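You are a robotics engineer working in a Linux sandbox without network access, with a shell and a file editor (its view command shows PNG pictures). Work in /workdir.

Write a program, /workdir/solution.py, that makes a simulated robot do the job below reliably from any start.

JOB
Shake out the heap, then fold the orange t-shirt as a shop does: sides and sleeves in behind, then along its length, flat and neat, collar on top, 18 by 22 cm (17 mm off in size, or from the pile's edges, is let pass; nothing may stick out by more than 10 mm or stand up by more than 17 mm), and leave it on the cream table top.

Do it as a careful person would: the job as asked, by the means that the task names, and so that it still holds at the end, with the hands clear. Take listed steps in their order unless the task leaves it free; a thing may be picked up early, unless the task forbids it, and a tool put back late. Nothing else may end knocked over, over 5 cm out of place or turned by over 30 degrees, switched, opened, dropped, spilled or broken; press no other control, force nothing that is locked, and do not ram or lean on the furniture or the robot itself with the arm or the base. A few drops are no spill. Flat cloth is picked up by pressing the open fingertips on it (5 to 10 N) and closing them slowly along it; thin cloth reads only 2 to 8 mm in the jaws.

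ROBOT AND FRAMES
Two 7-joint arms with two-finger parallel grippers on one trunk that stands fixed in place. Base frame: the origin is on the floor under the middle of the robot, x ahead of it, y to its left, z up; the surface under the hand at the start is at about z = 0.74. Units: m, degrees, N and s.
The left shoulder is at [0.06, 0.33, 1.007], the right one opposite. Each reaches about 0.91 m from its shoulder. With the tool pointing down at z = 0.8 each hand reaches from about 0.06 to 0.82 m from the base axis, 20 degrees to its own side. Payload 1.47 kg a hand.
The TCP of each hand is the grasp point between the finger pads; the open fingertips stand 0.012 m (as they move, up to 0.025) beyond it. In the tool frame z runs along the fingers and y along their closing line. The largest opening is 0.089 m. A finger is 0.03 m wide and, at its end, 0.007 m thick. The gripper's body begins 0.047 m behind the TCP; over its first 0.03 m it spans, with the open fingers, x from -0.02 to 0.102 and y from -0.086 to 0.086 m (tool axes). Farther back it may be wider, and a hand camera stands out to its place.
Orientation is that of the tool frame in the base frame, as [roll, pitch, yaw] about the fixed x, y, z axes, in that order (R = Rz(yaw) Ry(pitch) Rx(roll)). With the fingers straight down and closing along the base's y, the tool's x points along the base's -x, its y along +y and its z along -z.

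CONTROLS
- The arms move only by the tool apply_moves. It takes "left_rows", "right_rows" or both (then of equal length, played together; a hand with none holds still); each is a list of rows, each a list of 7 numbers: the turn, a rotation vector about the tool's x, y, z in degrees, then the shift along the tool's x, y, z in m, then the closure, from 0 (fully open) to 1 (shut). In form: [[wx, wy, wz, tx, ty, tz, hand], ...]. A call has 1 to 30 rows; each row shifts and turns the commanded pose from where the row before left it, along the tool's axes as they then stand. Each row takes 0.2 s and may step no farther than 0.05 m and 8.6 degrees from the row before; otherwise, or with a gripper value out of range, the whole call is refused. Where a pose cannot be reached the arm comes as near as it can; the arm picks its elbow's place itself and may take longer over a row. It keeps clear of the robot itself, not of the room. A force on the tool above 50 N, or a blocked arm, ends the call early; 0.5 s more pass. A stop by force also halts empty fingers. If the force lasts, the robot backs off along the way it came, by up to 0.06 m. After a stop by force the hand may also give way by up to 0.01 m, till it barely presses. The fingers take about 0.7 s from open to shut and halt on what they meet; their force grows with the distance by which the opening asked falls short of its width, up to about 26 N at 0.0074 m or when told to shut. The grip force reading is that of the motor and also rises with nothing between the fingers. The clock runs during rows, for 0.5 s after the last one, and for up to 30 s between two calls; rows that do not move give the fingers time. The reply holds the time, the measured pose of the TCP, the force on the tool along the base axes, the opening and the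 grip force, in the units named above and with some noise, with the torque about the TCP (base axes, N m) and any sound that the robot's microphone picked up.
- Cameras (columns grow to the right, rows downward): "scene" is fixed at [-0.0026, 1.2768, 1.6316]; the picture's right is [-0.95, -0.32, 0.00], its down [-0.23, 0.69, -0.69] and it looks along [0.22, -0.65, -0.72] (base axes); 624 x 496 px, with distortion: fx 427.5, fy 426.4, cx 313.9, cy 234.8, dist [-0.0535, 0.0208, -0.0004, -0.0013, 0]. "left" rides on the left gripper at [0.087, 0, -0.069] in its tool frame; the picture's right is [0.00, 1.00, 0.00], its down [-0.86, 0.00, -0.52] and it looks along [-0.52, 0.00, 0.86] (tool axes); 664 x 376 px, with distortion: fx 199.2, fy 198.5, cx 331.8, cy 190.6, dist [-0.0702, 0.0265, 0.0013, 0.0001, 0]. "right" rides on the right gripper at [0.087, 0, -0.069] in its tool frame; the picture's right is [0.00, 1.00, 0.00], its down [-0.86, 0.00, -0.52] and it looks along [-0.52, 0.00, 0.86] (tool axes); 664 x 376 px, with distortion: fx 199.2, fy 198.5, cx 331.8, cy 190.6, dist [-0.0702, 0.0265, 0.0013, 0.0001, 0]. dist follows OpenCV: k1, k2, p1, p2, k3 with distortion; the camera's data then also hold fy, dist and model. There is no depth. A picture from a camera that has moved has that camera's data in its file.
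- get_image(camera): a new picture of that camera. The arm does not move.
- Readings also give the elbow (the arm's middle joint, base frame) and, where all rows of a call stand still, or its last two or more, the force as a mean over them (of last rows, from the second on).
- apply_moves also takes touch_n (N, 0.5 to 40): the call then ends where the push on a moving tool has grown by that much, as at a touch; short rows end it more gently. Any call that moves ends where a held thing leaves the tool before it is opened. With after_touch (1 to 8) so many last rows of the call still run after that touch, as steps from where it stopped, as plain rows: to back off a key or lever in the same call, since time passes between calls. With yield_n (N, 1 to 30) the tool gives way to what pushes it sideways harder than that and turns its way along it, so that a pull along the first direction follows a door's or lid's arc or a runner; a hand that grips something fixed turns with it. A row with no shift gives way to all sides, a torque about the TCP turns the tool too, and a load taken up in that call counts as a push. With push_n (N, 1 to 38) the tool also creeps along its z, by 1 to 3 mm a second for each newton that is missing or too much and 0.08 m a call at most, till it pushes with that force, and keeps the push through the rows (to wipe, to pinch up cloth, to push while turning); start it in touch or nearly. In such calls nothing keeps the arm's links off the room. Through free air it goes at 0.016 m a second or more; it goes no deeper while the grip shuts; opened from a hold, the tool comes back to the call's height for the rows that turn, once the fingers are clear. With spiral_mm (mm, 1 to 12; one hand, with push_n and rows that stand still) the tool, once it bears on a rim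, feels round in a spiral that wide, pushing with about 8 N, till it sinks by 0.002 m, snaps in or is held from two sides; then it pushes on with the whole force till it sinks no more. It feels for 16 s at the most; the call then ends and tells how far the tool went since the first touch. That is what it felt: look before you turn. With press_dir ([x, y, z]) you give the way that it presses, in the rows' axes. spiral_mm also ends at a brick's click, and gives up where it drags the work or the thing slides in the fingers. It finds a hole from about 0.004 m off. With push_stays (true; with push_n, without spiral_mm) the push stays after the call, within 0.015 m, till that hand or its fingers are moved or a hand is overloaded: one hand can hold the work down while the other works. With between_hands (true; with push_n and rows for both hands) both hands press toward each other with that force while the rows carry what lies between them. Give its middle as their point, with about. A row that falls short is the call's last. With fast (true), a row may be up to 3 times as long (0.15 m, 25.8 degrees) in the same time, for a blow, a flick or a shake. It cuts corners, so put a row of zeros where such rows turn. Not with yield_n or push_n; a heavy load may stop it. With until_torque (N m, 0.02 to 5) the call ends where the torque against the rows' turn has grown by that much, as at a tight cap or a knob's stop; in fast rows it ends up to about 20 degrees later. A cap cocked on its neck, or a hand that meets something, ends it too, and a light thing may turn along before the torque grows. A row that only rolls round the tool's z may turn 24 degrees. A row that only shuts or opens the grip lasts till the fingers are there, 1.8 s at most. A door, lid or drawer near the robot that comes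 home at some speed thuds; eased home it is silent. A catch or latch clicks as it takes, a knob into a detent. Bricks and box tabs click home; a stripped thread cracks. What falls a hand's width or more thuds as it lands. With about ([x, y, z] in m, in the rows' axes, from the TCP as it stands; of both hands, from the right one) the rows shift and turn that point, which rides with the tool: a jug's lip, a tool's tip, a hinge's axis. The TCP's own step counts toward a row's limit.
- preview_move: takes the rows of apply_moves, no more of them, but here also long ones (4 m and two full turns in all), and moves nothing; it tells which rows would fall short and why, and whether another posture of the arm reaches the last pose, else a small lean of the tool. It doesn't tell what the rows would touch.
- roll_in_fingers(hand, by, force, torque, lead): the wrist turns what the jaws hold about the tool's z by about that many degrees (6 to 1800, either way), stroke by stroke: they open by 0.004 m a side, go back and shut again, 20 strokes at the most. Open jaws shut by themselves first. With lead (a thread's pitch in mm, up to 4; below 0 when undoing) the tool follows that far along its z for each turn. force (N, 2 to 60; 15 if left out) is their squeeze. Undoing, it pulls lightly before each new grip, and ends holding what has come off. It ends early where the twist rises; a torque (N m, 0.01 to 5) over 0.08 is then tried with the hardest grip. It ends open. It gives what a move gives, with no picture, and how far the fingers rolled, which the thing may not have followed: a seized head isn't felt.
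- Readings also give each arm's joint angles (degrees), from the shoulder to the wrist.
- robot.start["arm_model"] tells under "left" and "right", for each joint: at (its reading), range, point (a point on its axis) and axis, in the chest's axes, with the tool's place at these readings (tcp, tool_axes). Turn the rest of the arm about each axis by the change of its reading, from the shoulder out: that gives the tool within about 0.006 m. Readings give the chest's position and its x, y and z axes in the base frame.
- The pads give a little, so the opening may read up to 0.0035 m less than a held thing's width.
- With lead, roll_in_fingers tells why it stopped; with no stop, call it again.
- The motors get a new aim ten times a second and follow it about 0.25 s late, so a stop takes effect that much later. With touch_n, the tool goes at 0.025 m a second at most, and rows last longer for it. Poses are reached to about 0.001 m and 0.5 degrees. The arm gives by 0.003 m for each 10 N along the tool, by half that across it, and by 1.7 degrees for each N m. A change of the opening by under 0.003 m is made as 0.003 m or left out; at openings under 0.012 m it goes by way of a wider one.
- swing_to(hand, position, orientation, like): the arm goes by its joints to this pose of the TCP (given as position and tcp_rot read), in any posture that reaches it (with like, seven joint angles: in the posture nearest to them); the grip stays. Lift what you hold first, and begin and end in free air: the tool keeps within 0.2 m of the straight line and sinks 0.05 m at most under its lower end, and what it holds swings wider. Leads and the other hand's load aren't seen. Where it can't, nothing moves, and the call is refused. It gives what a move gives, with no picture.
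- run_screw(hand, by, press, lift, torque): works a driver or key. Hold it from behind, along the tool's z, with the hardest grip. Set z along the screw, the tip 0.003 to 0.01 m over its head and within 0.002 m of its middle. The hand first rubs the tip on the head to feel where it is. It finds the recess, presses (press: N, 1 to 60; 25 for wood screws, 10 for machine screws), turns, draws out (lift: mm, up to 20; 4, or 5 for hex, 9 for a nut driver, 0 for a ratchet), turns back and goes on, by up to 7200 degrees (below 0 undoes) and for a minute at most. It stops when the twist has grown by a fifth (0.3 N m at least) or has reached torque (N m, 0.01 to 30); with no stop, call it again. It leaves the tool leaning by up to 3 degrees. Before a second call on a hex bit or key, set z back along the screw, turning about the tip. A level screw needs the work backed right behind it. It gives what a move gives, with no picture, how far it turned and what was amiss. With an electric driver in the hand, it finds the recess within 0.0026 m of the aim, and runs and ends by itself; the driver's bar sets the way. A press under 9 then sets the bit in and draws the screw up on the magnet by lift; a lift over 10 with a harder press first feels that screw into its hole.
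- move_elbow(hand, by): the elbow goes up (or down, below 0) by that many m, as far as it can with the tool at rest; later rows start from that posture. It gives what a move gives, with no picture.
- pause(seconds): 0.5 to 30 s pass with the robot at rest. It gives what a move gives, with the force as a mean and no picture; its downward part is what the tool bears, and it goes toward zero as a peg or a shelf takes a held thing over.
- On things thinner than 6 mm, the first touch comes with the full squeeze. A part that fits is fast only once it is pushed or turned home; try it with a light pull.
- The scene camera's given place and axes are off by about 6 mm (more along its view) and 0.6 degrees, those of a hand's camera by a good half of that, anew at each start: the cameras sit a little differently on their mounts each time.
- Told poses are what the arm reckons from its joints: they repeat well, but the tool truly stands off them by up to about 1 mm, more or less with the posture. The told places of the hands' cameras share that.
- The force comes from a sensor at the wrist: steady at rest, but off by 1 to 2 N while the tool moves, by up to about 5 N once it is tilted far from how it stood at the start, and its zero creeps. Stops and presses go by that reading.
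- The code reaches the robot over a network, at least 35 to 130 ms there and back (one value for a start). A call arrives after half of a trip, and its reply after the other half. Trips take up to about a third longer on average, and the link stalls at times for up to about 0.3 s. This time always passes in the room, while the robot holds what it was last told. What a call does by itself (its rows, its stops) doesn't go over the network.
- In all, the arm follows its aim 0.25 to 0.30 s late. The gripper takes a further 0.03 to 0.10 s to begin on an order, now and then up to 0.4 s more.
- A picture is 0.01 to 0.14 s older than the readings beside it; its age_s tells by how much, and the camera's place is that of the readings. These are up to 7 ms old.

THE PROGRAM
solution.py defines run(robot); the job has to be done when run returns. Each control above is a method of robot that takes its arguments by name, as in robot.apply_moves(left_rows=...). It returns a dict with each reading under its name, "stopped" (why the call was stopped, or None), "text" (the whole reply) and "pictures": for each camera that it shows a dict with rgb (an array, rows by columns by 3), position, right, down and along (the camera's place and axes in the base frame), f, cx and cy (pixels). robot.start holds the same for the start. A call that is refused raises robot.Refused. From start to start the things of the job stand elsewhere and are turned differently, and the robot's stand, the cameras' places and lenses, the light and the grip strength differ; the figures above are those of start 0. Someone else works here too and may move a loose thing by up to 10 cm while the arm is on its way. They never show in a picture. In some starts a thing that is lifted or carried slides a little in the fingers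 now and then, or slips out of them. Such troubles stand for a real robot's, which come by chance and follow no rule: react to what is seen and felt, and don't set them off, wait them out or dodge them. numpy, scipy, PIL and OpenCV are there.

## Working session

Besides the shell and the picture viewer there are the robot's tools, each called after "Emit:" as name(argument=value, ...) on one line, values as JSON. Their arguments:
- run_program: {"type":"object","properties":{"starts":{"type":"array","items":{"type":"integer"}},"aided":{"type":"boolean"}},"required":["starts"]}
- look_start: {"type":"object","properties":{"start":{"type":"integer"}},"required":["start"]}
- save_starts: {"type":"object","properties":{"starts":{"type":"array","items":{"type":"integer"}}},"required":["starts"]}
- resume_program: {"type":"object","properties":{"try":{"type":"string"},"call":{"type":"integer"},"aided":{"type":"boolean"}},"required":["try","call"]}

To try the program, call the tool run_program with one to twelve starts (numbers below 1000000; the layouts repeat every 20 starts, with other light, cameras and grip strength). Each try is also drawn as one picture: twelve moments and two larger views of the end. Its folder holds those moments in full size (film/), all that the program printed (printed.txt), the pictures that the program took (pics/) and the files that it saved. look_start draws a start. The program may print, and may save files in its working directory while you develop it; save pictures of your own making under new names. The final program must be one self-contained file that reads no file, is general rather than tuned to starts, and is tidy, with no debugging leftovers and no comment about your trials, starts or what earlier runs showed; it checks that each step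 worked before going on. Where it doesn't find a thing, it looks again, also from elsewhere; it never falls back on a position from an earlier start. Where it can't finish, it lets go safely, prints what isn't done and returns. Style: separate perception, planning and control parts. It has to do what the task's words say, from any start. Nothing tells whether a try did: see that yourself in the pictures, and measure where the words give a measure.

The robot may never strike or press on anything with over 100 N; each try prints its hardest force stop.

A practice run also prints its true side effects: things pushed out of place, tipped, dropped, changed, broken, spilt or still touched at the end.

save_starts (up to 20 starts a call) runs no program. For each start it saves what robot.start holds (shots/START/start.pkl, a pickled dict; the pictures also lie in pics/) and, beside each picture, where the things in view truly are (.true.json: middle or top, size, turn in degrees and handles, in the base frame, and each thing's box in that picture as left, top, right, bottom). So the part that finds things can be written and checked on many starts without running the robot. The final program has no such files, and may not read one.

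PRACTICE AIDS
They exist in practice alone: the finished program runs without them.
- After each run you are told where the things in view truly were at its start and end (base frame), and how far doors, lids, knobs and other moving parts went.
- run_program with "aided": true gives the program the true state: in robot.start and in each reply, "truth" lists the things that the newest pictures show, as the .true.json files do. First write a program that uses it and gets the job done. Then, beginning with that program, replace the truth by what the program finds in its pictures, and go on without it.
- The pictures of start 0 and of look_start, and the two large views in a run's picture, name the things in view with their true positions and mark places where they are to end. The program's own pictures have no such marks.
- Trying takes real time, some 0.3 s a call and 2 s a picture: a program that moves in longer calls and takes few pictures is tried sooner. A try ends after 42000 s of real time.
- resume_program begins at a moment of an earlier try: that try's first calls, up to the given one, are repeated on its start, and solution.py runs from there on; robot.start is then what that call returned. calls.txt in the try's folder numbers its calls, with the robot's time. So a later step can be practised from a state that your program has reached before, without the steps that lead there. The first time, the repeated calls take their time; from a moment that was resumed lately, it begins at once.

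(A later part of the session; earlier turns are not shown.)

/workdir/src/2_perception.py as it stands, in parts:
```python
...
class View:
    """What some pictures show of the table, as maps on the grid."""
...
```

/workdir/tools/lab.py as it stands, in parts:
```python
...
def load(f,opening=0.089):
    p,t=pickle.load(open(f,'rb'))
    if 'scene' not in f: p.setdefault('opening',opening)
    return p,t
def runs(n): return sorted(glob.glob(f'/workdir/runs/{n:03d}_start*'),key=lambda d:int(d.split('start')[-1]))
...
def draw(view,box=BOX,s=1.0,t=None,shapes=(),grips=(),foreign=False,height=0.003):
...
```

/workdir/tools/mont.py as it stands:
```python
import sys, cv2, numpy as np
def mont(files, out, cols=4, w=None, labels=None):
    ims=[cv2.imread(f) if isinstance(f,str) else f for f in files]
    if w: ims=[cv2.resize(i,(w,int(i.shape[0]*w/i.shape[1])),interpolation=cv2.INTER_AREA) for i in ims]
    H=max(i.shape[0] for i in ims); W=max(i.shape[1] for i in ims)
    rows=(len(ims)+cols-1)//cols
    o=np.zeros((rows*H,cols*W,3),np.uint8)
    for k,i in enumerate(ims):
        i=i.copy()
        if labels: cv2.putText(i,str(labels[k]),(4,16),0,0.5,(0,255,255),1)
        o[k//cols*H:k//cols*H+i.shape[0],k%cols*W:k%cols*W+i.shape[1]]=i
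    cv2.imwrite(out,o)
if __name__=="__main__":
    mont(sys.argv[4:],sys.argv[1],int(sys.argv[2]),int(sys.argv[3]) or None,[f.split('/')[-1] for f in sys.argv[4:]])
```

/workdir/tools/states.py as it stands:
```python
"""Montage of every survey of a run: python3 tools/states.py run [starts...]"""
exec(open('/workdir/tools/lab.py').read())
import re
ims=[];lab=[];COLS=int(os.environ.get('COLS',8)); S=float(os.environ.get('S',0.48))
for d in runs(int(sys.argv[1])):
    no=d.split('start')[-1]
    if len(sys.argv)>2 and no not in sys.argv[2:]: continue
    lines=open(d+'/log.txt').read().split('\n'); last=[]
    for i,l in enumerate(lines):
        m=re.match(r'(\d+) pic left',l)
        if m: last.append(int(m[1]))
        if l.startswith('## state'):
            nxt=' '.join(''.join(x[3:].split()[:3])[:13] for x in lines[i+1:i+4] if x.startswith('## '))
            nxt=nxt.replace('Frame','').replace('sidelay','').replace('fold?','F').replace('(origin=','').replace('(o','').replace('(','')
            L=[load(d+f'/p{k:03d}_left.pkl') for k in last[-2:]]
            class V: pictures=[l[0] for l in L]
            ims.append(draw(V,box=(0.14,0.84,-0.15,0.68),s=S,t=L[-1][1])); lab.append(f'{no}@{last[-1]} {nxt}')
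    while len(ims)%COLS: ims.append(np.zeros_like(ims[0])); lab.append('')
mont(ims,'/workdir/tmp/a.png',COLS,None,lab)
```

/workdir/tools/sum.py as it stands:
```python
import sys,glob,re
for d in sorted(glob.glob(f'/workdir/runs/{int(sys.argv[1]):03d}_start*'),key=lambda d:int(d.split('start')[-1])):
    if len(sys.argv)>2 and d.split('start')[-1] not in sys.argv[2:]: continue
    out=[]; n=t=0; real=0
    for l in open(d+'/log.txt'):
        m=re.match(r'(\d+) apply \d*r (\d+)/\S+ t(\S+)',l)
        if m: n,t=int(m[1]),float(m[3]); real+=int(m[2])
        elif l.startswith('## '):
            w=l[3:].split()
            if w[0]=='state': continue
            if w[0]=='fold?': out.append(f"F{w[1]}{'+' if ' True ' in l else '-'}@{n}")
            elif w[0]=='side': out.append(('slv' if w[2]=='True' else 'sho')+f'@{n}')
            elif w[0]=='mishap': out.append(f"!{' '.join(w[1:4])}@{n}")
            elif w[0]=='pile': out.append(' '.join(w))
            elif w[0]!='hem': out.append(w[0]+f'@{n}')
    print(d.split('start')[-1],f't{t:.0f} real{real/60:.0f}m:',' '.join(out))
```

View /workdir/tmp/b.png

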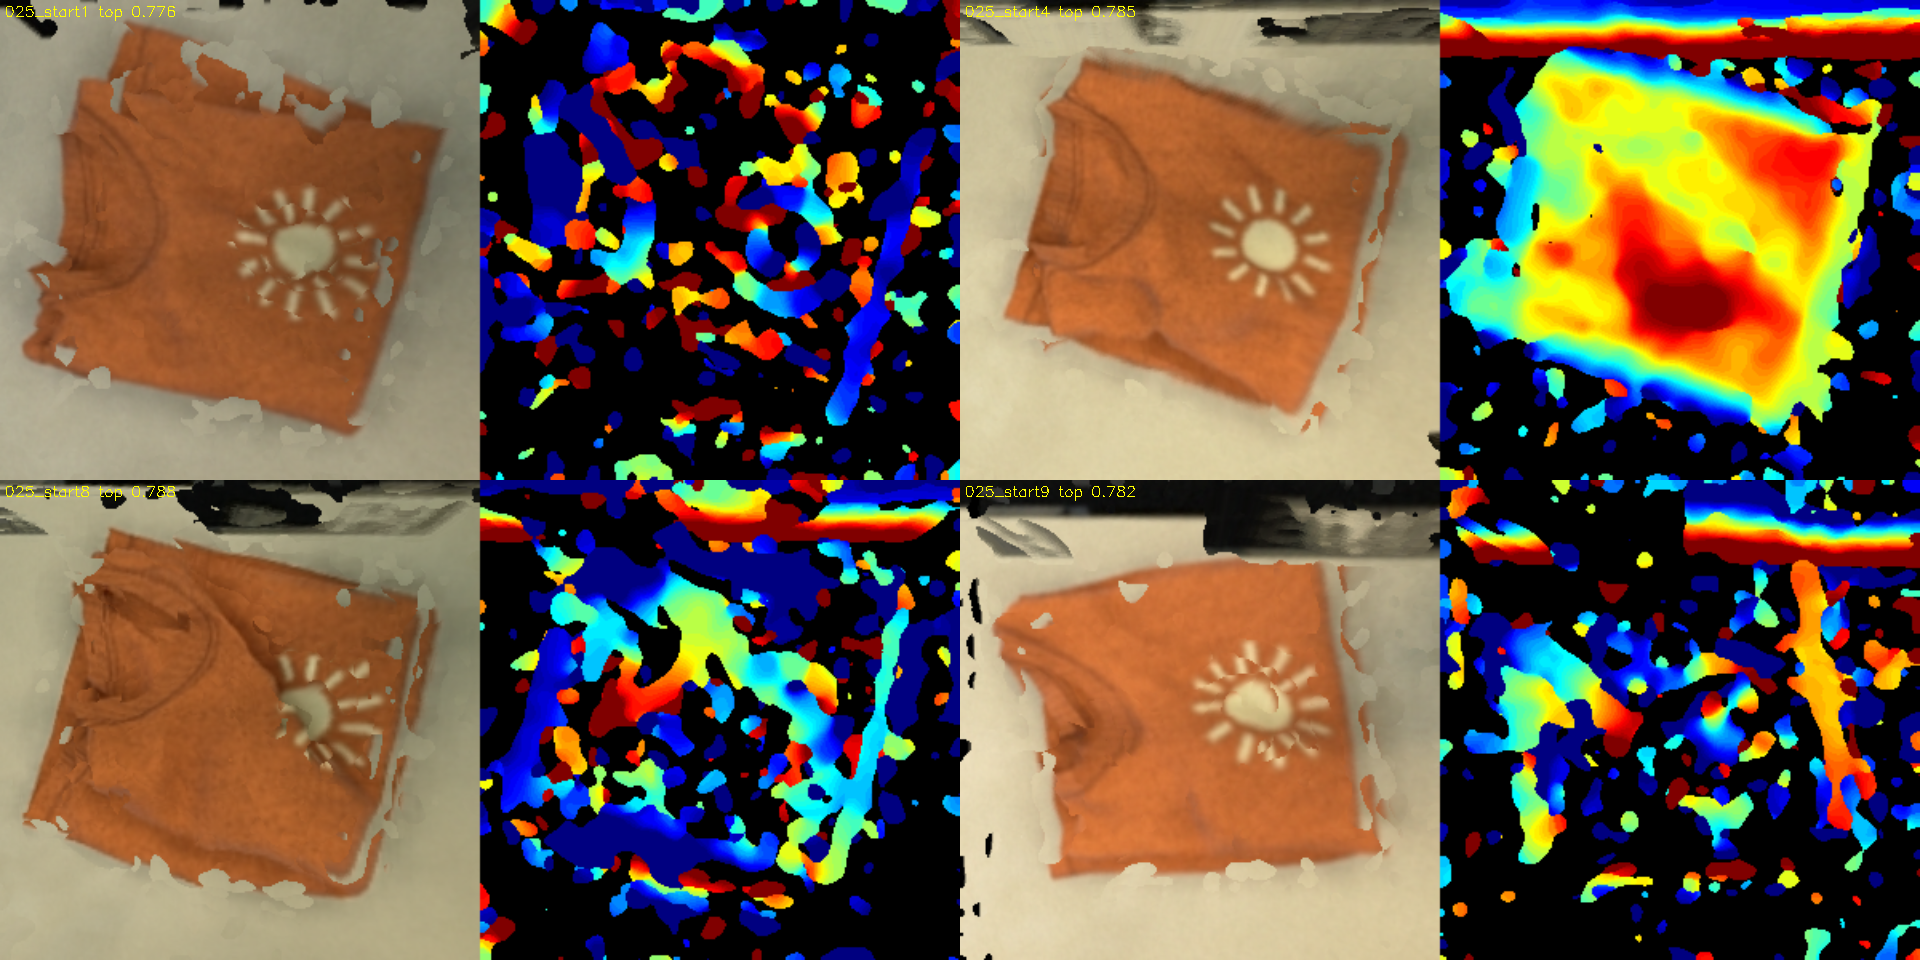

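```bash
cd /workdir && for s in 1 8 9 4; do echo "== $s"; tail -42 runs/025_start$s/log.txt | cut -c1-260 | grep -v "pic right"| head -36; done
```

```text
== 1
120 apply 3r 33/2.4 t242.1 l[0.714, 0.348, 0.768] F[-0.6, -0.2, 0.1] w50.4 r[0.53, 0.076, 0.768] F[0.1, 0.1, 3.3] w50.4 
121 apply 8r 74/2.2 t244.3 l[0.693, 0.352, 0.767] F[0.3, -0.4, 6.8] w2.3 r[0.507, 0.082, 0.769] F[1.1, -0.4, 6.7] w2.3 
122 apply 6r 106/2.5 t246.8 l[0.533, 0.392, 0.865] F[-0.5, -0.2, 0.1] w2.3 r[0.486, 0.085, 0.781] F[-0.2, -0.5, 0.4] w2.3 
123 apply 4r 48/1.4 t248.2 l[0.453, 0.412, 0.778] F[-0.3, -0.8, 0.4] w2.3 r[0.478, 0.088, 0.776] F[-0.1, -0.6, 0.7] w2.3 
124 apply 8r 66/2.9 t251.1 l[0.421, 0.422, 0.871] F[-0.8, -0.2, 0.2] w40.3 r[0.447, 0.096, 0.87] F[0.0, -0.3, 0.3] w39.5 
125 apply 4r 5/1.6 t252.7 r[0.3, -0.251, 1.063] F[-0.4, -0.8, 1.2] w88.9 
126 apply 3r 5/2.0 t254.7 l[0.457, 0.28, 1.084] F[-0.4, 0.5, 0.1] w88.4 
127 pic left [[0.463, 0.08, 0.743], [0.374, 0.099, 0.762], [0.551, 0.383, 0.756], [0.449, 0.417, 0.756]] [0.51, 0.497, 0.742] 0.771 0.5
128 apply 9r 8/2.5 t257.2 l[0.457, 0.327, 1.084] F[-0.9, -0.5, 0.5] w88.4 
129 pic left [[0.463, 0.08, 0.743], [0.374, 0.099, 0.762], [0.551, 0.383, 0.756], [0.449, 0.417, 0.756]] [0.51, 0.497, 0.742] 0.771 0.5
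## state (2, 1) 0.0746 False the shirt is not folded
## fold? 2 Frame(origin=array([0.39552295, 0.09486807]), angle=73.00643686238017) 1.3 True hem14 collar9 fold+13 fold-8 exc16
130 apply 4r 7/2.4 t259.6 r[0.413, 0.152, 0.864] F[0.9, 0.4, 1.1] w88.9 
131 apply 3r 12/1.1 t260.7 r[0.412, 0.154, 0.758] F[-0.1, -0.4, 1.2] w88.9 
132 apply 14r 93/3.5 t264.2 r[0.322, -0.037, 0.756] F[0.5, 0.7, 4.2] w89.2 
133 apply 3r 29/1.9 t266.1 r[0.32, -0.038, 0.863] F[-0.1, -0.5, 0.2] w88.9 
134 apply 3r 4/1.4 t267.5 r[0.3, -0.249, 1.065] F[-0.1, -0.8, 0.4] w88.9 
135 apply 2r 5/1.8 t269.3 l[0.361, 0.137, 1.084] F[-0.7, -0.6, 0.2] w88.4 
136 pic left [[0.381, -0.108, 0.744], [0.284, -0.092, 0.762], [0.456, 0.199, 0.756], [0.354, 0.231, 0.756]] [0.413, 0.313, 0.742] 0.77 0.5
137 apply 9r 9/3.2 t272.5 l[0.36, 0.088, 1.084] F[-0.6, 0.6, 0.1] w88.4 
138 pic left [[0.381, -0.108, 0.744], [0.284, -0.092, 0.762], [0.456, 0.199, 0.756], [0.354, 0.231, 0.756]] [0.413, 0.313, 0.742] 0.77 0.5
## state (2,) 0.0758 False the shirt is not folded
## fold? 2 Frame(origin=array([ 0.30724234, -0.0936619 ]), angle=74.42369991987367) 1.3 True hem15 collar10 fold+9 fold-5 exc18
139 apply 11r 10/3.5 t276.0 l[0.345, 0.32, 0.883] F[-0.6, 0.1, 0.0] w50.4 r[0.483, 0.269, 0.886] F[0.0, -0.4, 1.8] w49.7 
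140 pic left [[0.381, -0.108, 0.744], [0.284, -0.092, 0.762], [0.456, 0.199, 0.756], [0.354, 0.231, 0.756]] [0.413, 0.313, 0.742] 0.77 0.5
142 apply 3r 15/1.7 t277.7 l[0.348, 0.321, 0.768] F[-1.4, 0.1, 1.7] w50.4 r[0.483, 0.271, 0.77] F[-0.5, -2.6, 6.8] w50.7 
143 apply 8r 87/2.2 t279.9 l[0.341, 0.297, 0.77] F[-0.3, 0.5, 6.4] w3.9 r[0.476, 0.249, 0.77] F[0.0, 0.7, 10.4] w2.9 
144 apply 12r 152/3.8 t283.7 l[0.295, 0.138, 0.913] F[-0.4, 0.3, -0.2] w3.9 r[0.437, 0.1, 0.909] F[-0.2, -0.2, 0.3] w2.9 
145 pic left [[0.413, -0.034, 0.744], [0.274, 0.0, 0.762], [0.427, 0.113, 0.822], [0.368, 0.065, 0.804]] [0.358, 0.133, 0.89] 0.907 0.29
## hem Frame(origin=array([ 0.32872405, -0.0166    ]), angle=74.42369991987367) Frame(origin=array([ 0.33502482, -0.00957272]), angle=68.752549493703)
147 apply 5r 72/1.9 t285.6 l[0.278, 0.048, 0.782] F[-0.1, -0.3, 1.0] w3.9 r[0.419, 0.004, 0.783] F[-1.0, -0.6, 1.7] w2.9 
148 apply 20r 159/5.4 t291.0 l[0.275, 0.039, 0.859] F[-0.7, -0.1, 0.0] w83.7 r[0.414, -0.006, 0.859] F[0.1, -0.6, 0.3] w84.0 
149 apply 3r 5/1.5 t292.5 r[0.301, -0.25, 1.065] F[0.4, -0.6, -0.1] w88.9 
150 apply 4r 6/2.2 t294.7 l[0.374, 0.117, 0.974] F[-1.0, -0.5, 0.0] w87.6 
151 pic left [[0.414, -0.037, 0.742], [0.287, -0.003, 0.751], [0.42, 0.059, 0.762], [0.356, 0.04, 0.745]] [0.336, -0.019, 0.751] 0.776 0.29
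152 apply 9r 6/2.4 t297.1 l[0.375, 0.068, 0.974] F[-0.6, 0.4, -0.1] w87.6 
== 8
120 apply 8r 70/2.2 t240.4 l[0.685, 0.325, 0.767] F[1.0, -0.2, 6.8] w3.2 r[0.52, 0.082, 0.767] F[0.5, -1.2, 6.9] w3.2 
121 apply 6r 95/2.7 t243.1 l[0.528, 0.37, 0.866] F[-0.2, -0.4, -0.5] w3.2 r[0.477, 0.092, 0.794] F[0.3, -0.3, 0.0] w3.2 
122 apply 4r 47/1.4 t244.5 l[0.449, 0.397, 0.779] F[0.1, 0.3, -0.4] w3.2 r[0.458, 0.1, 0.776] F[0.2, -0.5, 0.7] w3.2 
123 apply 8r 66/3.0 t247.5 l[0.417, 0.405, 0.872] F[-0.1, 0.0, -0.3] w39.5 r[0.426, 0.108, 0.869] F[0.2, -0.3, -0.2] w39.9 
124 apply 4r 4/1.6 t249.1 r[0.3, -0.249, 1.065] F[0.3, 0.1, 0.0] w88.6 
125 apply 2r 5/1.7 t250.8 l[0.452, 0.276, 1.083] F[-0.1, -0.1, -0.5] w88.6 
126 pic left [[0.439, 0.085, 0.757], [0.362, 0.115, 0.749], [0.541, 0.378, 0.755], [0.435, 0.407, 0.76]] [0.518, 0.495, 0.742] 0.775 0.51
127 apply 9r 11/3.4 t254.2 l[0.453, 0.324, 1.085] F[0.3, 0.1, -0.5] w88.9 
128 pic left [[0.439, 0.085, 0.757], [0.362, 0.115, 0.749], [0.541, 0.378, 0.755], [0.435, 0.407, 0.76]] [0.518, 0.495, 0.742] 0.775 0.51
## state (2, 1) 0.0751 False the shirt is not folded
## fold? 2 Frame(origin=array([0.39482442, 0.09071785]), angle=73.58737602727521) 1.15 True hem4 collar15 fold+13 fold-4 exc16
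129 apply 4r 6/2.0 t256.2 r[0.414, 0.148, 0.865] F[0.6, 0.0, 0.5] w88.6 
130 apply 3r 15/1.2 t257.4 r[0.412, 0.149, 0.759] F[0.5, -0.7, 1.7] w88.9 
131 apply 14r 115/3.4 t260.8 r[0.321, -0.035, 0.758] F[0.5, 1.1, 4.7] w88.9 
132 apply 3r 24/1.3 t262.1 r[0.32, -0.038, 0.861] F[0.2, -0.4, -0.1] w88.6 
133 apply 3r 4/1.2 t263.3 r[0.299, -0.25, 1.064] F[0.1, 0.2, -0.1] w88.6 
134 apply 2r 3/1.0 t264.3 l[0.36, 0.137, 1.084] F[0.0, 0.2, -0.7] w88.9 
135 pic left [[0.349, -0.096, 0.749], [0.27, -0.069, 0.749], [0.45, 0.199, 0.755], [0.343, 0.226, 0.76]] [0.424, 0.317, 0.742] 0.774 0.52
136 apply 9r 8/2.5 t266.8 l[0.361, 0.088, 1.084] F[0.3, 0.4, -0.7] w88.9 
137 pic left [[0.349, -0.096, 0.749], [0.27, -0.069, 0.749], [0.45, 0.199, 0.755], [0.343, 0.226, 0.76]] [0.424, 0.317, 0.742] 0.774 0.52
## state (2,) 0.0757 False the shirt is not folded
## fold? 2 Frame(origin=array([ 0.3052332 , -0.09253474]), angle=74.00711364905263) 1.15 True hem5 collar13 fold+12 fold-4 exc14
138 apply 11r 12/4.3 t271.1 l[0.349, 0.325, 0.884] F[-0.3, -0.2, -0.5] w50.4 r[0.484, 0.275, 0.882] F[-0.1, 0.1, -0.7] w50.0 
139 pic left [[0.349, -0.096, 0.749], [0.27, -0.069, 0.749], [0.45, 0.199, 0.755], [0.343, 0.226, 0.76]] [0.424, 0.317, 0.742] 0.774 0.52
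141 apply 3r 16/1.8 t272.9 l[0.349, 0.325, 0.768] F[0.2, -0.1, 0.4] w50.4 r[0.487, 0.275, 0.77] F[-0.2, -1.1, 4.7] w51.1 
142 apply 8r 65/2.2 t275.1 l[0.344, 0.301, 0.768] F[-0.3, -0.2, 9.8] w6.6 r[0.478, 0.255, 0.77] F[1.0, 2.4, 9.2] w3.5 
143 apply 12r 300/4.1 t279.2 l[0.296, 0.145, 0.912] F[-0.4, 0.5, -0.6] w5.3 r[0.437, 0.106, 0.912] F[-0.1, -0.5, 0.1] w1.8 
144 pic left [[0.356, -0.012, 0.75], [0.276, 0.017, 0.749], [0.42, 0.137, 0.818], [0.417, 0.111, 0.77]] [0.351, 0.152, 0.876] 0.908 0.29
## hem Frame(origin=array([ 0.32727465, -0.01563107]), angle=74.00711364905263) Frame(origin=array([ 0.31382795, -0.00628774]), angle=73.02859762408865)
146 apply 5r 147/2.8 t282.0 l[0.256, 0.055, 0.783] F[-0.4, 0.3, 1.4] w5.3 r[0.399, 0.018, 0.781] F[0.0, -0.6, 0.9] w1.8 
147 apply 20r 239/4.8 t286.8 l[0.253, 0.046, 0.859] F[0.0, 0.3, -0.4] w84.0 r[0.394, 0.008, 0.861] F[-0.1, -0.7, -0.1] w83.6 
148 apply 3r 9/1.7 t288.5 r[0.301, -0.249, 1.064] F[0.2, -0.7, 0.0] w86.8 
149 apply 4r 5/1.4 t289.9 l[0.346, 0.124, 0.973] F[-0.1, 0.2, -0.8] w87.8 
150 pic left [[0.357, -0.013, 0.747], [0.277, 0.017, 0.749], [0.392, 0.08, 0.762], [0.414, 0.101, 0.761]] [0.311, 0.002, 0.755] 0.788 0.27
151 apply 9r 7/2.5 t292.4 l[0.346, 0.074, 0.975] F[-0.5, 0.2, -0.2] w87.8 
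152 pic left [[0.357, -0.013, 0.747], [0.277, 0.017, 0.749], [0.392, 0.08, 0.762], [0.414, 0.101, 0.761]] [0.311, 0.002, 0.755] 0.788 0.27
== 9
116 apply 8r 62/2.1 t235.3 l[0.68, 0.354, 0.767] F[0.8, -0.7, 7.2] w2.7 r[0.522, 0.078, 0.767] F[0.5, -0.8, 7.1] w3.6 
117 apply 6r 71/2.6 t237.9 l[0.527, 0.392, 0.863] F[-0.1, -0.4, 0.0] w2.7 r[0.472, 0.087, 0.798] F[-0.4, 0.0, 0.0] w3.6 
118 apply 4r 44/1.5 t239.4 l[0.45, 0.412, 0.778] F[0.0, -0.9, 0.7] w2.7 r[0.448, 0.096, 0.775] F[-0.5, -0.1, 0.0] w3.6 
119 apply 8r 51/2.2 t241.6 l[0.419, 0.419, 0.872] F[-0.2, -1.2, -0.1] w39.9 r[0.416, 0.102, 0.869] F[-0.2, 0.0, -0.4] w39.9 
120 apply 4r 7/2.2 t243.8 r[0.301, -0.248, 1.065] F[-0.6, 0.2, 0.1] w88.8 
121 apply 3r 7/2.1 t245.9 l[0.449, 0.284, 1.084] F[0.2, -0.9, 0.0] w88.8 
122 pic left [[0.426, 0.094, 0.759], [0.376, 0.122, 0.746], [0.496, 0.396, 0.756], [0.441, 0.423, 0.756]] [0.496, 0.509, 0.742] 0.776 0.52
123 apply 9r 7/2.5 t248.4 l[0.449, 0.334, 1.084] F[-0.2, -0.9, 0.4] w88.8 
124 pic left [[0.426, 0.094, 0.759], [0.376, 0.122, 0.746], [0.496, 0.396, 0.756], [0.441, 0.423, 0.756]] [0.496, 0.509, 0.742] 0.776 0.52
## state (2, 1) 0.0764 False the shirt is not folded
## fold? 2 Frame(origin=array([0.38984959, 0.10040761]), angle=74.12151636756909) 1.15 True hem7 collar9 fold+8 fold-3 exc11
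125 apply 4r 7/2.1 t250.5 r[0.406, 0.158, 0.863] F[-0.7, -0.1, 0.1] w88.8 
126 apply 3r 29/1.9 t252.4 r[0.408, 0.158, 0.759] F[-0.3, 0.0, 0.2] w88.8 
127 apply 14r 93/3.4 t255.8 r[0.321, -0.035, 0.757] F[-0.1, 1.2, 4.2] w88.8 
128 apply 3r 22/1.2 t257.0 r[0.32, -0.039, 0.863] F[-0.4, -0.1, 0.2] w88.8 
129 apply 3r 4/1.4 t258.4 r[0.301, -0.25, 1.064] F[-0.7, 0.2, -0.2] w88.8 
130 apply 2r 5/1.7 t260.1 l[0.362, 0.138, 1.085] F[-0.1, -0.4, 0.0] w88.8 
131 pic left [[0.338, -0.097, 0.76], [0.288, -0.071, 0.746], [0.409, 0.209, 0.756], [0.354, 0.236, 0.755]] [0.409, 0.322, 0.742] 0.776 0.53
132 apply 9r 9/3.2 t263.3 l[0.36, 0.087, 1.084] F[0.0, -0.7, 0.1] w88.8 
133 pic left [[0.338, -0.097, 0.76], [0.288, -0.071, 0.746], [0.409, 0.209, 0.756], [0.354, 0.236, 0.755]] [0.409, 0.322, 0.742] 0.776 0.53
## state (2,) 0.0769 False the shirt is not folded
## fold? 2 Frame(origin=array([ 0.30380595, -0.09032347]), angle=74.48805765302616) 1.15 True hem7 collar13 fold+7 fold-2 exc12
134 apply 11r 12/4.5 t267.8 l[0.344, 0.33, 0.884] F[-0.1, -0.6, 0.2] w50.1 r[0.478, 0.276, 0.881] F[-1.1, -0.2, -0.3] w50.1 
135 pic left [[0.338, -0.097, 0.76], [0.288, -0.071, 0.746], [0.409, 0.209, 0.756], [0.354, 0.236, 0.755]] [0.409, 0.322, 0.742] 0.776 0.53
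137 apply 3r 13/1.6 t269.4 l[0.345, 0.332, 0.768] F[-0.2, -1.1, 1.9] w50.4 r[0.482, 0.277, 0.772] F[-0.9, -0.6, 5.4] w50.7 
138 apply 8r 80/2.2 t271.6 l[0.34, 0.306, 0.769] F[0.3, 0.1, 7.4] w4.5 r[0.473, 0.256, 0.77] F[-0.3, 1.6, 7.9] w5.7 
139 apply 12r 146/3.7 t275.3 l[0.292, 0.145, 0.913] F[-0.1, -0.6, 0.1] w3.6 r[0.436, 0.108, 0.91] F[-0.6, 0.1, -0.2] w3.6 
140 pic left [[0.346, -0.018, 0.76], [0.296, 0.01, 0.746], [0.385, 0.132, 0.811], [0.411, 0.072, 0.802]] [0.354, 0.142, 0.889] 0.905 0.28
## hem Frame(origin=array([ 0.32520109, -0.01323749]), angle=74.48805765302616) Frame(origin=array([ 0.30859144, -0.00341234]), angle=73.32724461893937)
142 apply 5r 71/2.0 t277.3 l[0.25, 0.053, 0.782] F[-0.6, -0.1, 1.9] w3.6 r[0.393, 0.022, 0.783] F[-0.9, -0.2, 2.2] w3.6 
143 apply 20r 173/5.3 t282.6 l[0.247, 0.043, 0.859] F[-0.3, -0.5, 0.3] w83.7 r[0.391, 0.012, 0.859] F[-0.8, 0.0, 0.1] w83.7 
144 apply 3r 4/1.5 t284.1 r[0.301, -0.25, 1.064] F[-0.9, -0.2, 0.1] w86.7 
145 apply 4r 4/1.4 t285.5 l[0.34, 0.127, 0.974] F[-0.5, -0.7, 0.1] w87.6 
146 pic left [[0.357, -0.031, 0.753], [0.31, -0.028, 0.746], [0.331, 0.068, 0.756], [0.368, 0.043, 0.753]] [0.328, -0.027, 0.763] 0.782 0.26
147 apply 9r 8/2.4 t287.9 l[0.341, 0.078, 0.974] F[0.1, -0.9, 0.0] w87.6 
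148 pic left [[0.357, -0.031, 0.753], [0.31, -0.028, 0.746], [0.331, 0.068, 0.756], [0.368, 0.043, 0.753]] [0.328, -0.027, 0.763] 0.782 0.26
== 4
121 apply 8r 69/2.2 t233.2 l[0.678, 0.355, 0.766] F[0.2, 0.2, 8.1] w2.9 r[0.518, 0.08, 0.768] F[1.0, -0.2, 6.5] w3.5 
122 apply 6r 78/2.6 t235.8 l[0.526, 0.397, 0.866] F[0.6, 0.3, 0.4] w2.9 r[0.462, 0.092, 0.8] F[-0.2, -0.1, 0.5] w3.5 
123 apply 4r 42/1.5 t237.3 l[0.446, 0.42, 0.778] F[0.4, -0.1, 0.6] w2.9 r[0.435, 0.101, 0.776] F[0.0, 0.1, 1.5] w3.5 
124 apply 8r 59/3.0 t240.3 l[0.416, 0.427, 0.872] F[0.3, 0.4, 0.3] w40.0 r[0.404, 0.109, 0.868] F[-0.1, 0.1, -0.2] w40.0 
125 apply 4r 6/2.2 t242.5 r[0.301, -0.249, 1.066] F[-0.3, -0.1, 0.3] w89.0 
126 apply 3r 4/1.3 t243.8 l[0.448, 0.284, 1.084] F[0.0, 0.0, 0.3] w89.0 
127 pic left [[0.416, 0.099, 0.758], [0.368, 0.118, 0.755], [0.537, 0.398, 0.752], [0.443, 0.435, 0.758]] [0.5, 0.509, 0.742] 0.767 0.51
128 apply 9r 10/3.3 t247.1 l[0.447, 0.332, 1.084] F[0.8, 0.5, 0.0] w89.0 
129 pic left [[0.416, 0.099, 0.758], [0.368, 0.118, 0.755], [0.537, 0.398, 0.752], [0.443, 0.435, 0.758]] [0.5, 0.509, 0.742] 0.767 0.51
## state (2, 1) 0.0763 False the shirt is not folded
## fold? 2 Frame(origin=array([0.38559395, 0.10112467]), angle=73.46301493453049) 1.15 True hem9 collar12 fold+4 fold-2 exc11
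130 apply 4r 6/2.2 t249.3 r[0.403, 0.158, 0.862] F[-0.6, -0.3, 0.2] w89.0 
131 apply 3r 33/2.0 t251.3 r[0.404, 0.16, 0.761] F[0.1, 0.1, 0.1] w89.0 
132 apply 14r 96/3.5 t254.8 r[0.322, -0.036, 0.757] F[0.8, 1.3, 3.9] w89.0 
133 apply 3r 23/1.2 t256.0 r[0.321, -0.037, 0.862] F[0.4, -0.1, 0.2] w89.0 
134 apply 3r 5/1.4 t257.4 r[0.299, -0.25, 1.063] F[0.0, 0.1, 0.1] w89.0 
135 apply 2r 5/1.8 t259.2 l[0.361, 0.138, 1.083] F[0.6, 0.3, 0.3] w89.0 
136 pic left [[0.332, -0.095, 0.755], [0.288, -0.078, 0.755], [0.451, 0.207, 0.752], [0.357, 0.242, 0.758]] [0.413, 0.318, 0.742] 0.765 0.52
137 apply 9r 9/3.4 t262.6 l[0.36, 0.088, 1.084] F[-0.5, -0.3, 0.3] w89.0 
138 pic left [[0.332, -0.095, 0.755], [0.288, -0.078, 0.755], [0.451, 0.207, 0.752], [0.357, 0.242, 0.758]] [0.413, 0.318, 0.742] 0.765 0.52
## state (2,) 0.0769 False the shirt is not folded
## fold? 2 Frame(origin=array([ 0.30591232, -0.09323996]), angle=74.7274075166779) 1.15 True hem11 collar13 fold+3 fold-3 exc12
139 apply 11r 12/4.3 t266.9 l[0.344, 0.324, 0.884] F[0.4, 0.1, 0.3] w49.9 r[0.482, 0.273, 0.885] F[-0.1, 0.2, 0.1] w49.9 
140 pic left [[0.332, -0.095, 0.755], [0.288, -0.078, 0.755], [0.451, 0.207, 0.752], [0.357, 0.242, 0.758]] [0.413, 0.318, 0.742] 0.765 0.52
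142 apply 3r 15/1.8 t268.7 l[0.345, 0.326, 0.768] F[0.3, 0.3, 1.1] w49.9 r[0.482, 0.274, 0.771] F[-0.6, -1.3, 6.7] w51.5 
143 apply 8r 85/2.3 t271.0 l[0.338, 0.3, 0.769] F[1.1, 0.0, 5.8] w3.8 r[0.474, 0.254, 0.77] F[0.6, 2.1, 10.6] w3.2 
144 apply 12r 156/3.8 t274.8 l[0.294, 0.143, 0.914] F[0.6, 0.4, 0.2] w3.8 r[0.436, 0.107, 0.908] F[0.2, 0.5, 0.4] w1.9 
145 pic left [[0.331, -0.01, 0.755], [0.287, 0.01, 0.755], [0.424, 0.136, 0.818], [0.384, 0.071, 0.818]] [0.356, 0.139, 0.898] 0.91 0.28
## hem Frame(origin=array([ 0.32698525, -0.01606528]), angle=74.7274075166779) Frame(origin=array([ 0.30554297, -0.00475092]), angle=71.56730283890725)
147 apply 5r 79/2.2 t277.0 l[0.249, 0.056, 0.783] F[0.1, 0.3, 1.4] w3.8 r[0.39, 0.018, 0.783] F[0.0, 0.2, 1.3] w1.9 
148 apply 20r 150/4.7 t281.7 l[0.245, 0.048, 0.859] F[0.6, 0.0, 0.3] w83.5 r[0.386, 0.007, 0.859] F[0.3, -0.2, 0.0] w83.8 
149 apply 3r 4/1.2 t282.9 r[0.302, -0.248, 1.066] F[0.1, -0.4, 0.8] w89.0 
150 apply 4r 4/1.4 t284.3 l[0.34, 0.124, 0.974] F[0.8, 0.1, 0.2] w87.7 
151 pic left [[0.333, -0.007, 0.751], [0.285, 0.011, 0.754], [0.392, 0.079, 0.759], [0.344, 0.052, 0.745]] [0.309, 0.0, 0.747] 0.785 0.26
152 apply 9r 7/2.6 t286.9 l[0.34, 0.075, 0.974] F[-0.3, -0.2, 0.7] w87.7 
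153 pic left [[0.333, -0.007, 0.751], [0.285, 0.011, 0.754], [0.392, 0.079, 0.759], [0.344, 0.052, 0.745]] [0.309, 0.0, 0.747] 0.785 0.26
```

```bash
cd /workdir && cat > tools/seq.py <<'E'
"""Last K surveys of given starts, larger: python3 tools/seq.py run K starts..."""
exec(open('/workdir/tools/lab.py').read())
import re
ims=[];lab=[];K=int(sys.argv[2]); S=float(os.environ.get('S',1.15)); SK=int(os.environ.get('SKIP',0))
for d in runs(int(sys.argv[1])):
    no=d.split('start')[-1]
    if len(sys.argv)>3 and no not in sys.argv[3:]: continue
    lines=open(d+'/log.txt').read().split('\n'); last=[]; st=[]
    for i,l in enumerate(lines):
        m=re.match(r'(\d+) pic left',l)
        if m: last.append(int(m[1]))
        if l.startswith('## state'): st.append(last[-2:])
    st=st[:len(st)-SK]
    for ks in st[-K:]:
        L=[load(d+f'/p{k:03d}_left.pkl') for k in ks]; t=L[-1][1]
        v=View([l[0] for l in L]); c=v.centre; x0=max(c[0]-0.29,0.14); y0=max(c[1]-0.28,-0.3)
        ims.append(cv2.resize(draw(v,box=(x0,x0+0.58,y0,y0+0.56),s=S,t=t),(int(280*S),int(290*S)))); lab.append(f"{no}@{ks[-1]} {t['top_z'] if t else ''} {v.area:.4f}")
    while len(ims)%K: ims.append(np.zeros_like(ims[0])); lab.append('')
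mont(ims,'/workdir/tmp/a.png',int(os.environ.get('COLS',K)),None,lab)
E
SKIP=1 S=1.5 python3 tools/seq.py 25 4 1 4 8 9
```

```text
(no output)
```

View /workdir/tmp/a.png

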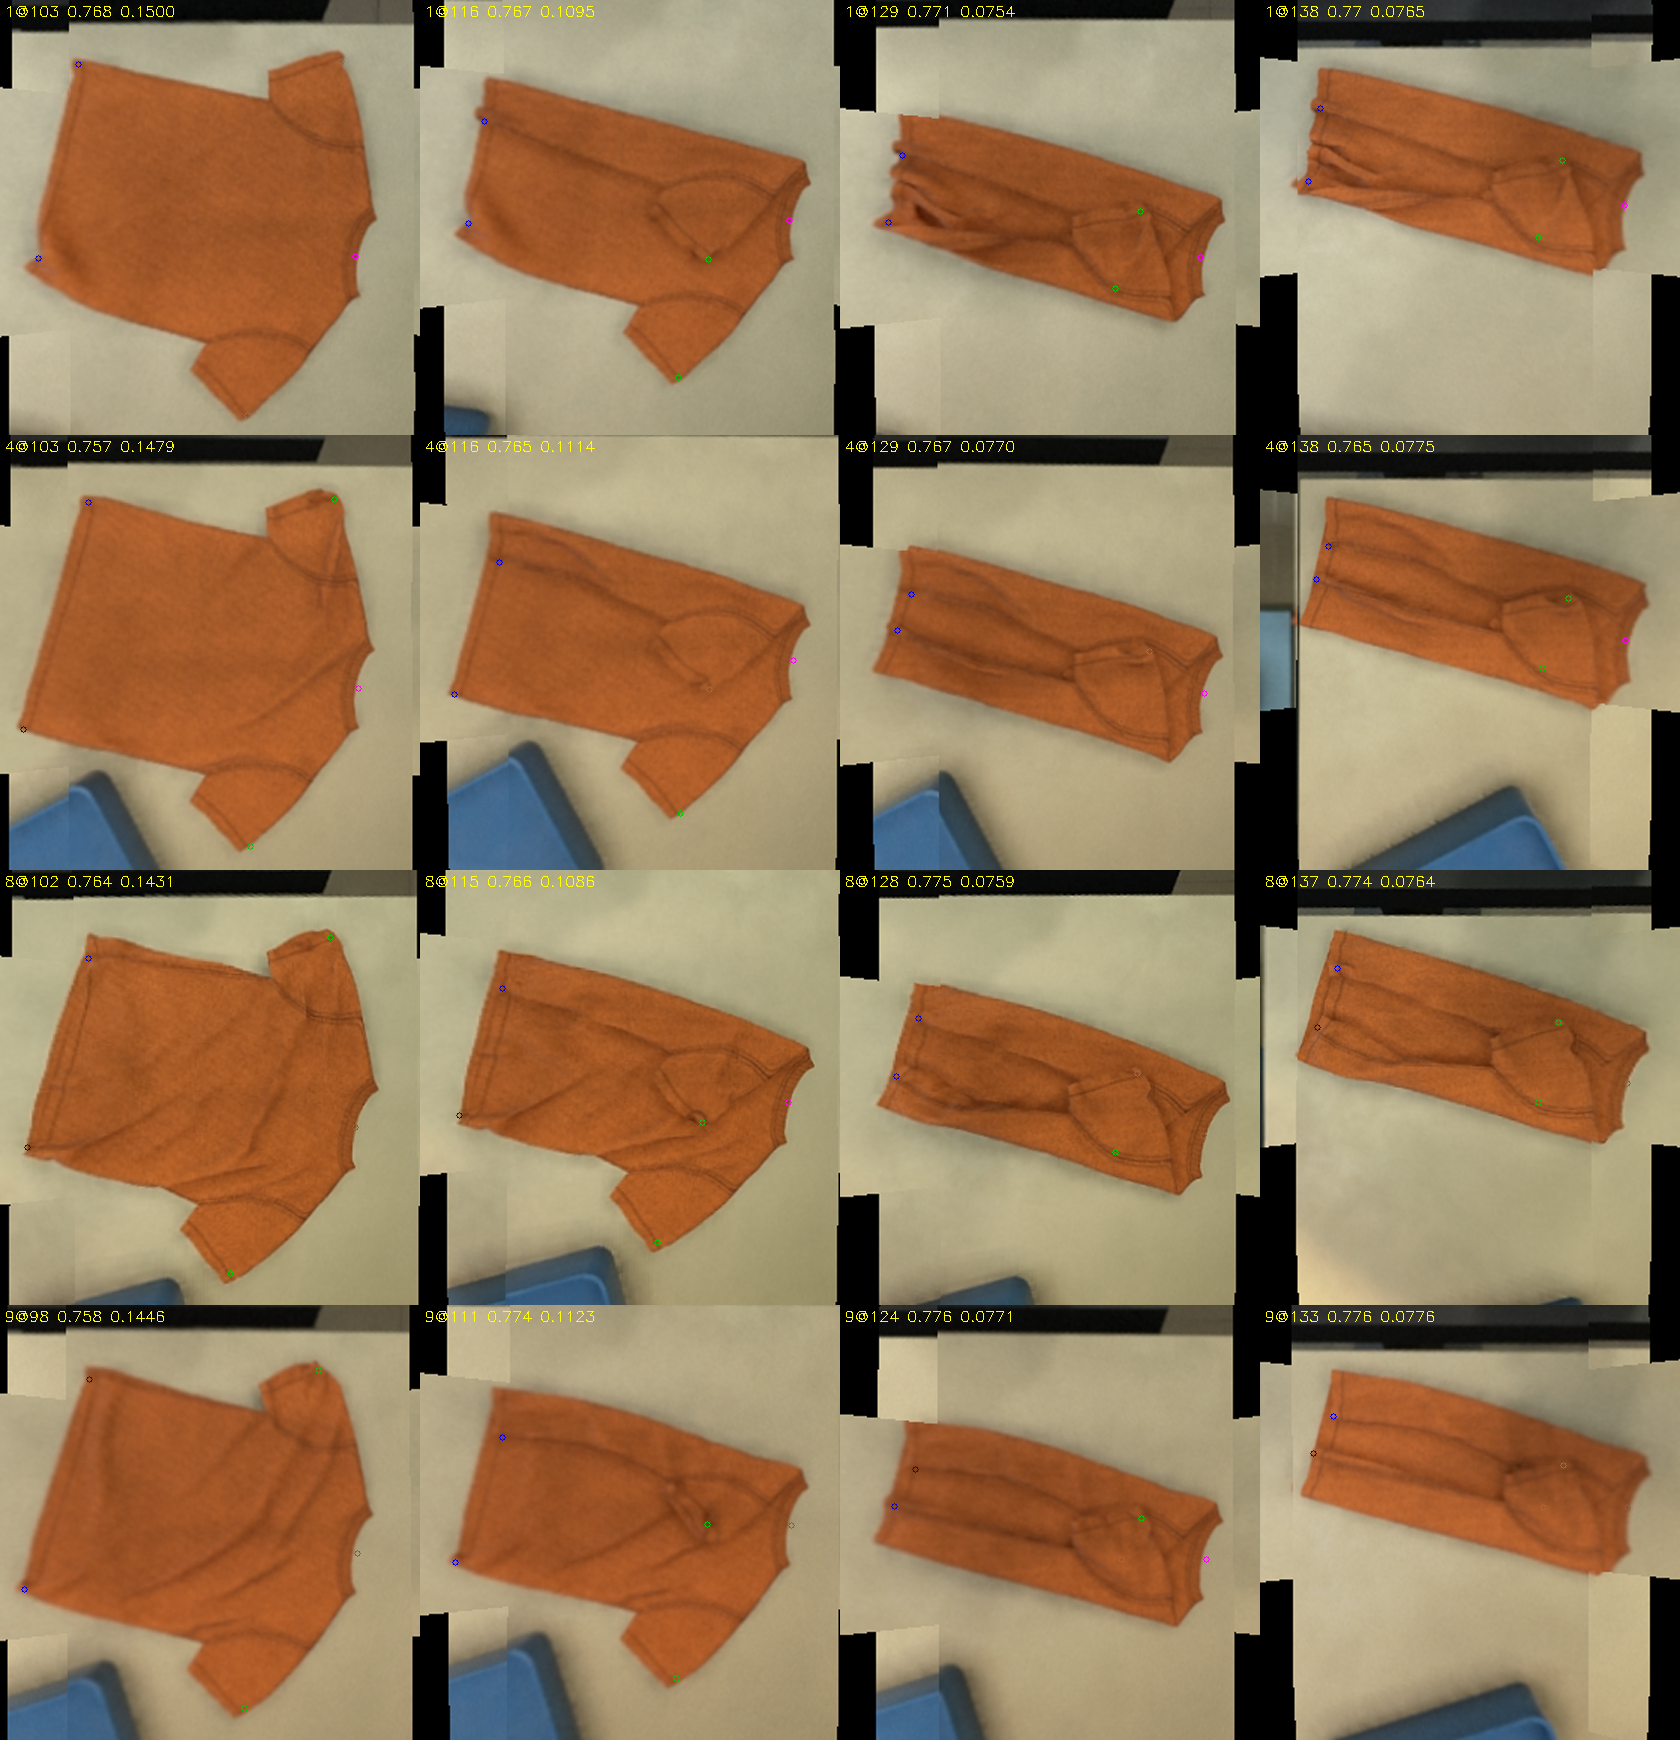

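```bash
cd /workdir && python3 tools/sum.py 25; COLS=10 S=0.46 python3 tools/states.py 25 0 1 4 8 9
```

```text
0 t591 real152m: shake@5 diagonal@28 sho@48 slv@62 F0-@75 slv@75 F0+@88 F1+@101 F2+@114 F2+@123 !the right hand@129 F2-@135 shake@135 shake@158 sho@185 sho@199 slv@213 F0-@226 slv@226 F0+@239 F1+@252 F2-@265 F1-@265 shake@265 shake@292
1 t297 real87m: shake@5 diagonal@28 sho@48 sho@62 slv@76 F0-@89 slv@89 F0+@102 F1+@115 F2+@128 F2+@137 pile 0.213 0.223 0.004 0.009
2 t442 real130m: shake@5 sho@32 F0-@46 slv@46 !a hand fell@48 slv@54 !a hand fell@63 shake@69 sho@96 F0-@110 slv@110 !a hand fell@119 slv@125 !a hand fell@134 shake@140 sho@167 sho@181 !a hand fell@183 sho@189 slv@203 !a hand fell@211
3 t297 real114m: shake@5 diagonal@28 sho@48 shake@62 shake@85 shake@112 shake@135
4 t289 real87m: shake@5 diagonal@28 sho@48 sho@62 !stopped in row@69 sho@75 slv@89 F0+@102 F1+@115 F2+@128 F2+@137 pile 0.186 0.222 0.008 0.015
5 t232 real68m: shake@5 sho@32 slv@46 !a hand fell@55 slv@61 !a hand fell@70 shake@76 !stopped in row@80 shake@85 !stopped in row@89 shake@94 shake@121
7 t426 real124m: shake@5 diagonal@28 sho@48 shake@62 sho@85 sho@99 F0-@113 slv@113 !a hand fell@122 sho@128 F0-@142 sho@142 F0-@156 sho@156 !a hand fell@167 F0-@173 sho@173 !a hand fell@175 shake@181 !a hand fell@192 shake@198 !a hand fell@209 shake@215
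8 t295 real100m: shake@5 sho@32 sho@46 F0-@60 slv@60 !a hand fell@69 slv@75 F0-@88 slv@88 F0+@101 F1+@114 F2+@127 F2+@136 pile 0.193 0.217 0.007 0.012
9 t291 real86m: shake@5 sho@28 sho@42 F0-@56 slv@56 !a hand fell@65 slv@71 F0-@84 slv@84 F0+@97 F1+@110 F2+@123 F2+@132 pile 0.191 0.212 0.01 -0.003
10 t341 real115m: shake@5 sho@32 sho@46 F0-@60 sho@60 shake@74 !a hand fell@76 shake@81 shake@108 diagonal@131 sho@147 F0-@161 shake@161
12 t319 real107m: shake@5 sho@32 diagonal@46 !a hand fell@48 diagonal@54 !a hand fell@56 shake@62 !a hand fell@73 shake@79 diagonal@102 sho@122 F0-@136 shake@136 shake@163
17 t392 real120m: shake@5 sho@32 slv@46 !a hand fell@55 slv@61 !a hand fell@70 shake@76 sho@99 F0-@113 slv@113 !a hand fell@122 slv@128 !a hand fell@133 shake@139 sho@166 diagonal@180 !a hand fell@182 diagonal@188 !a hand fell@190
```

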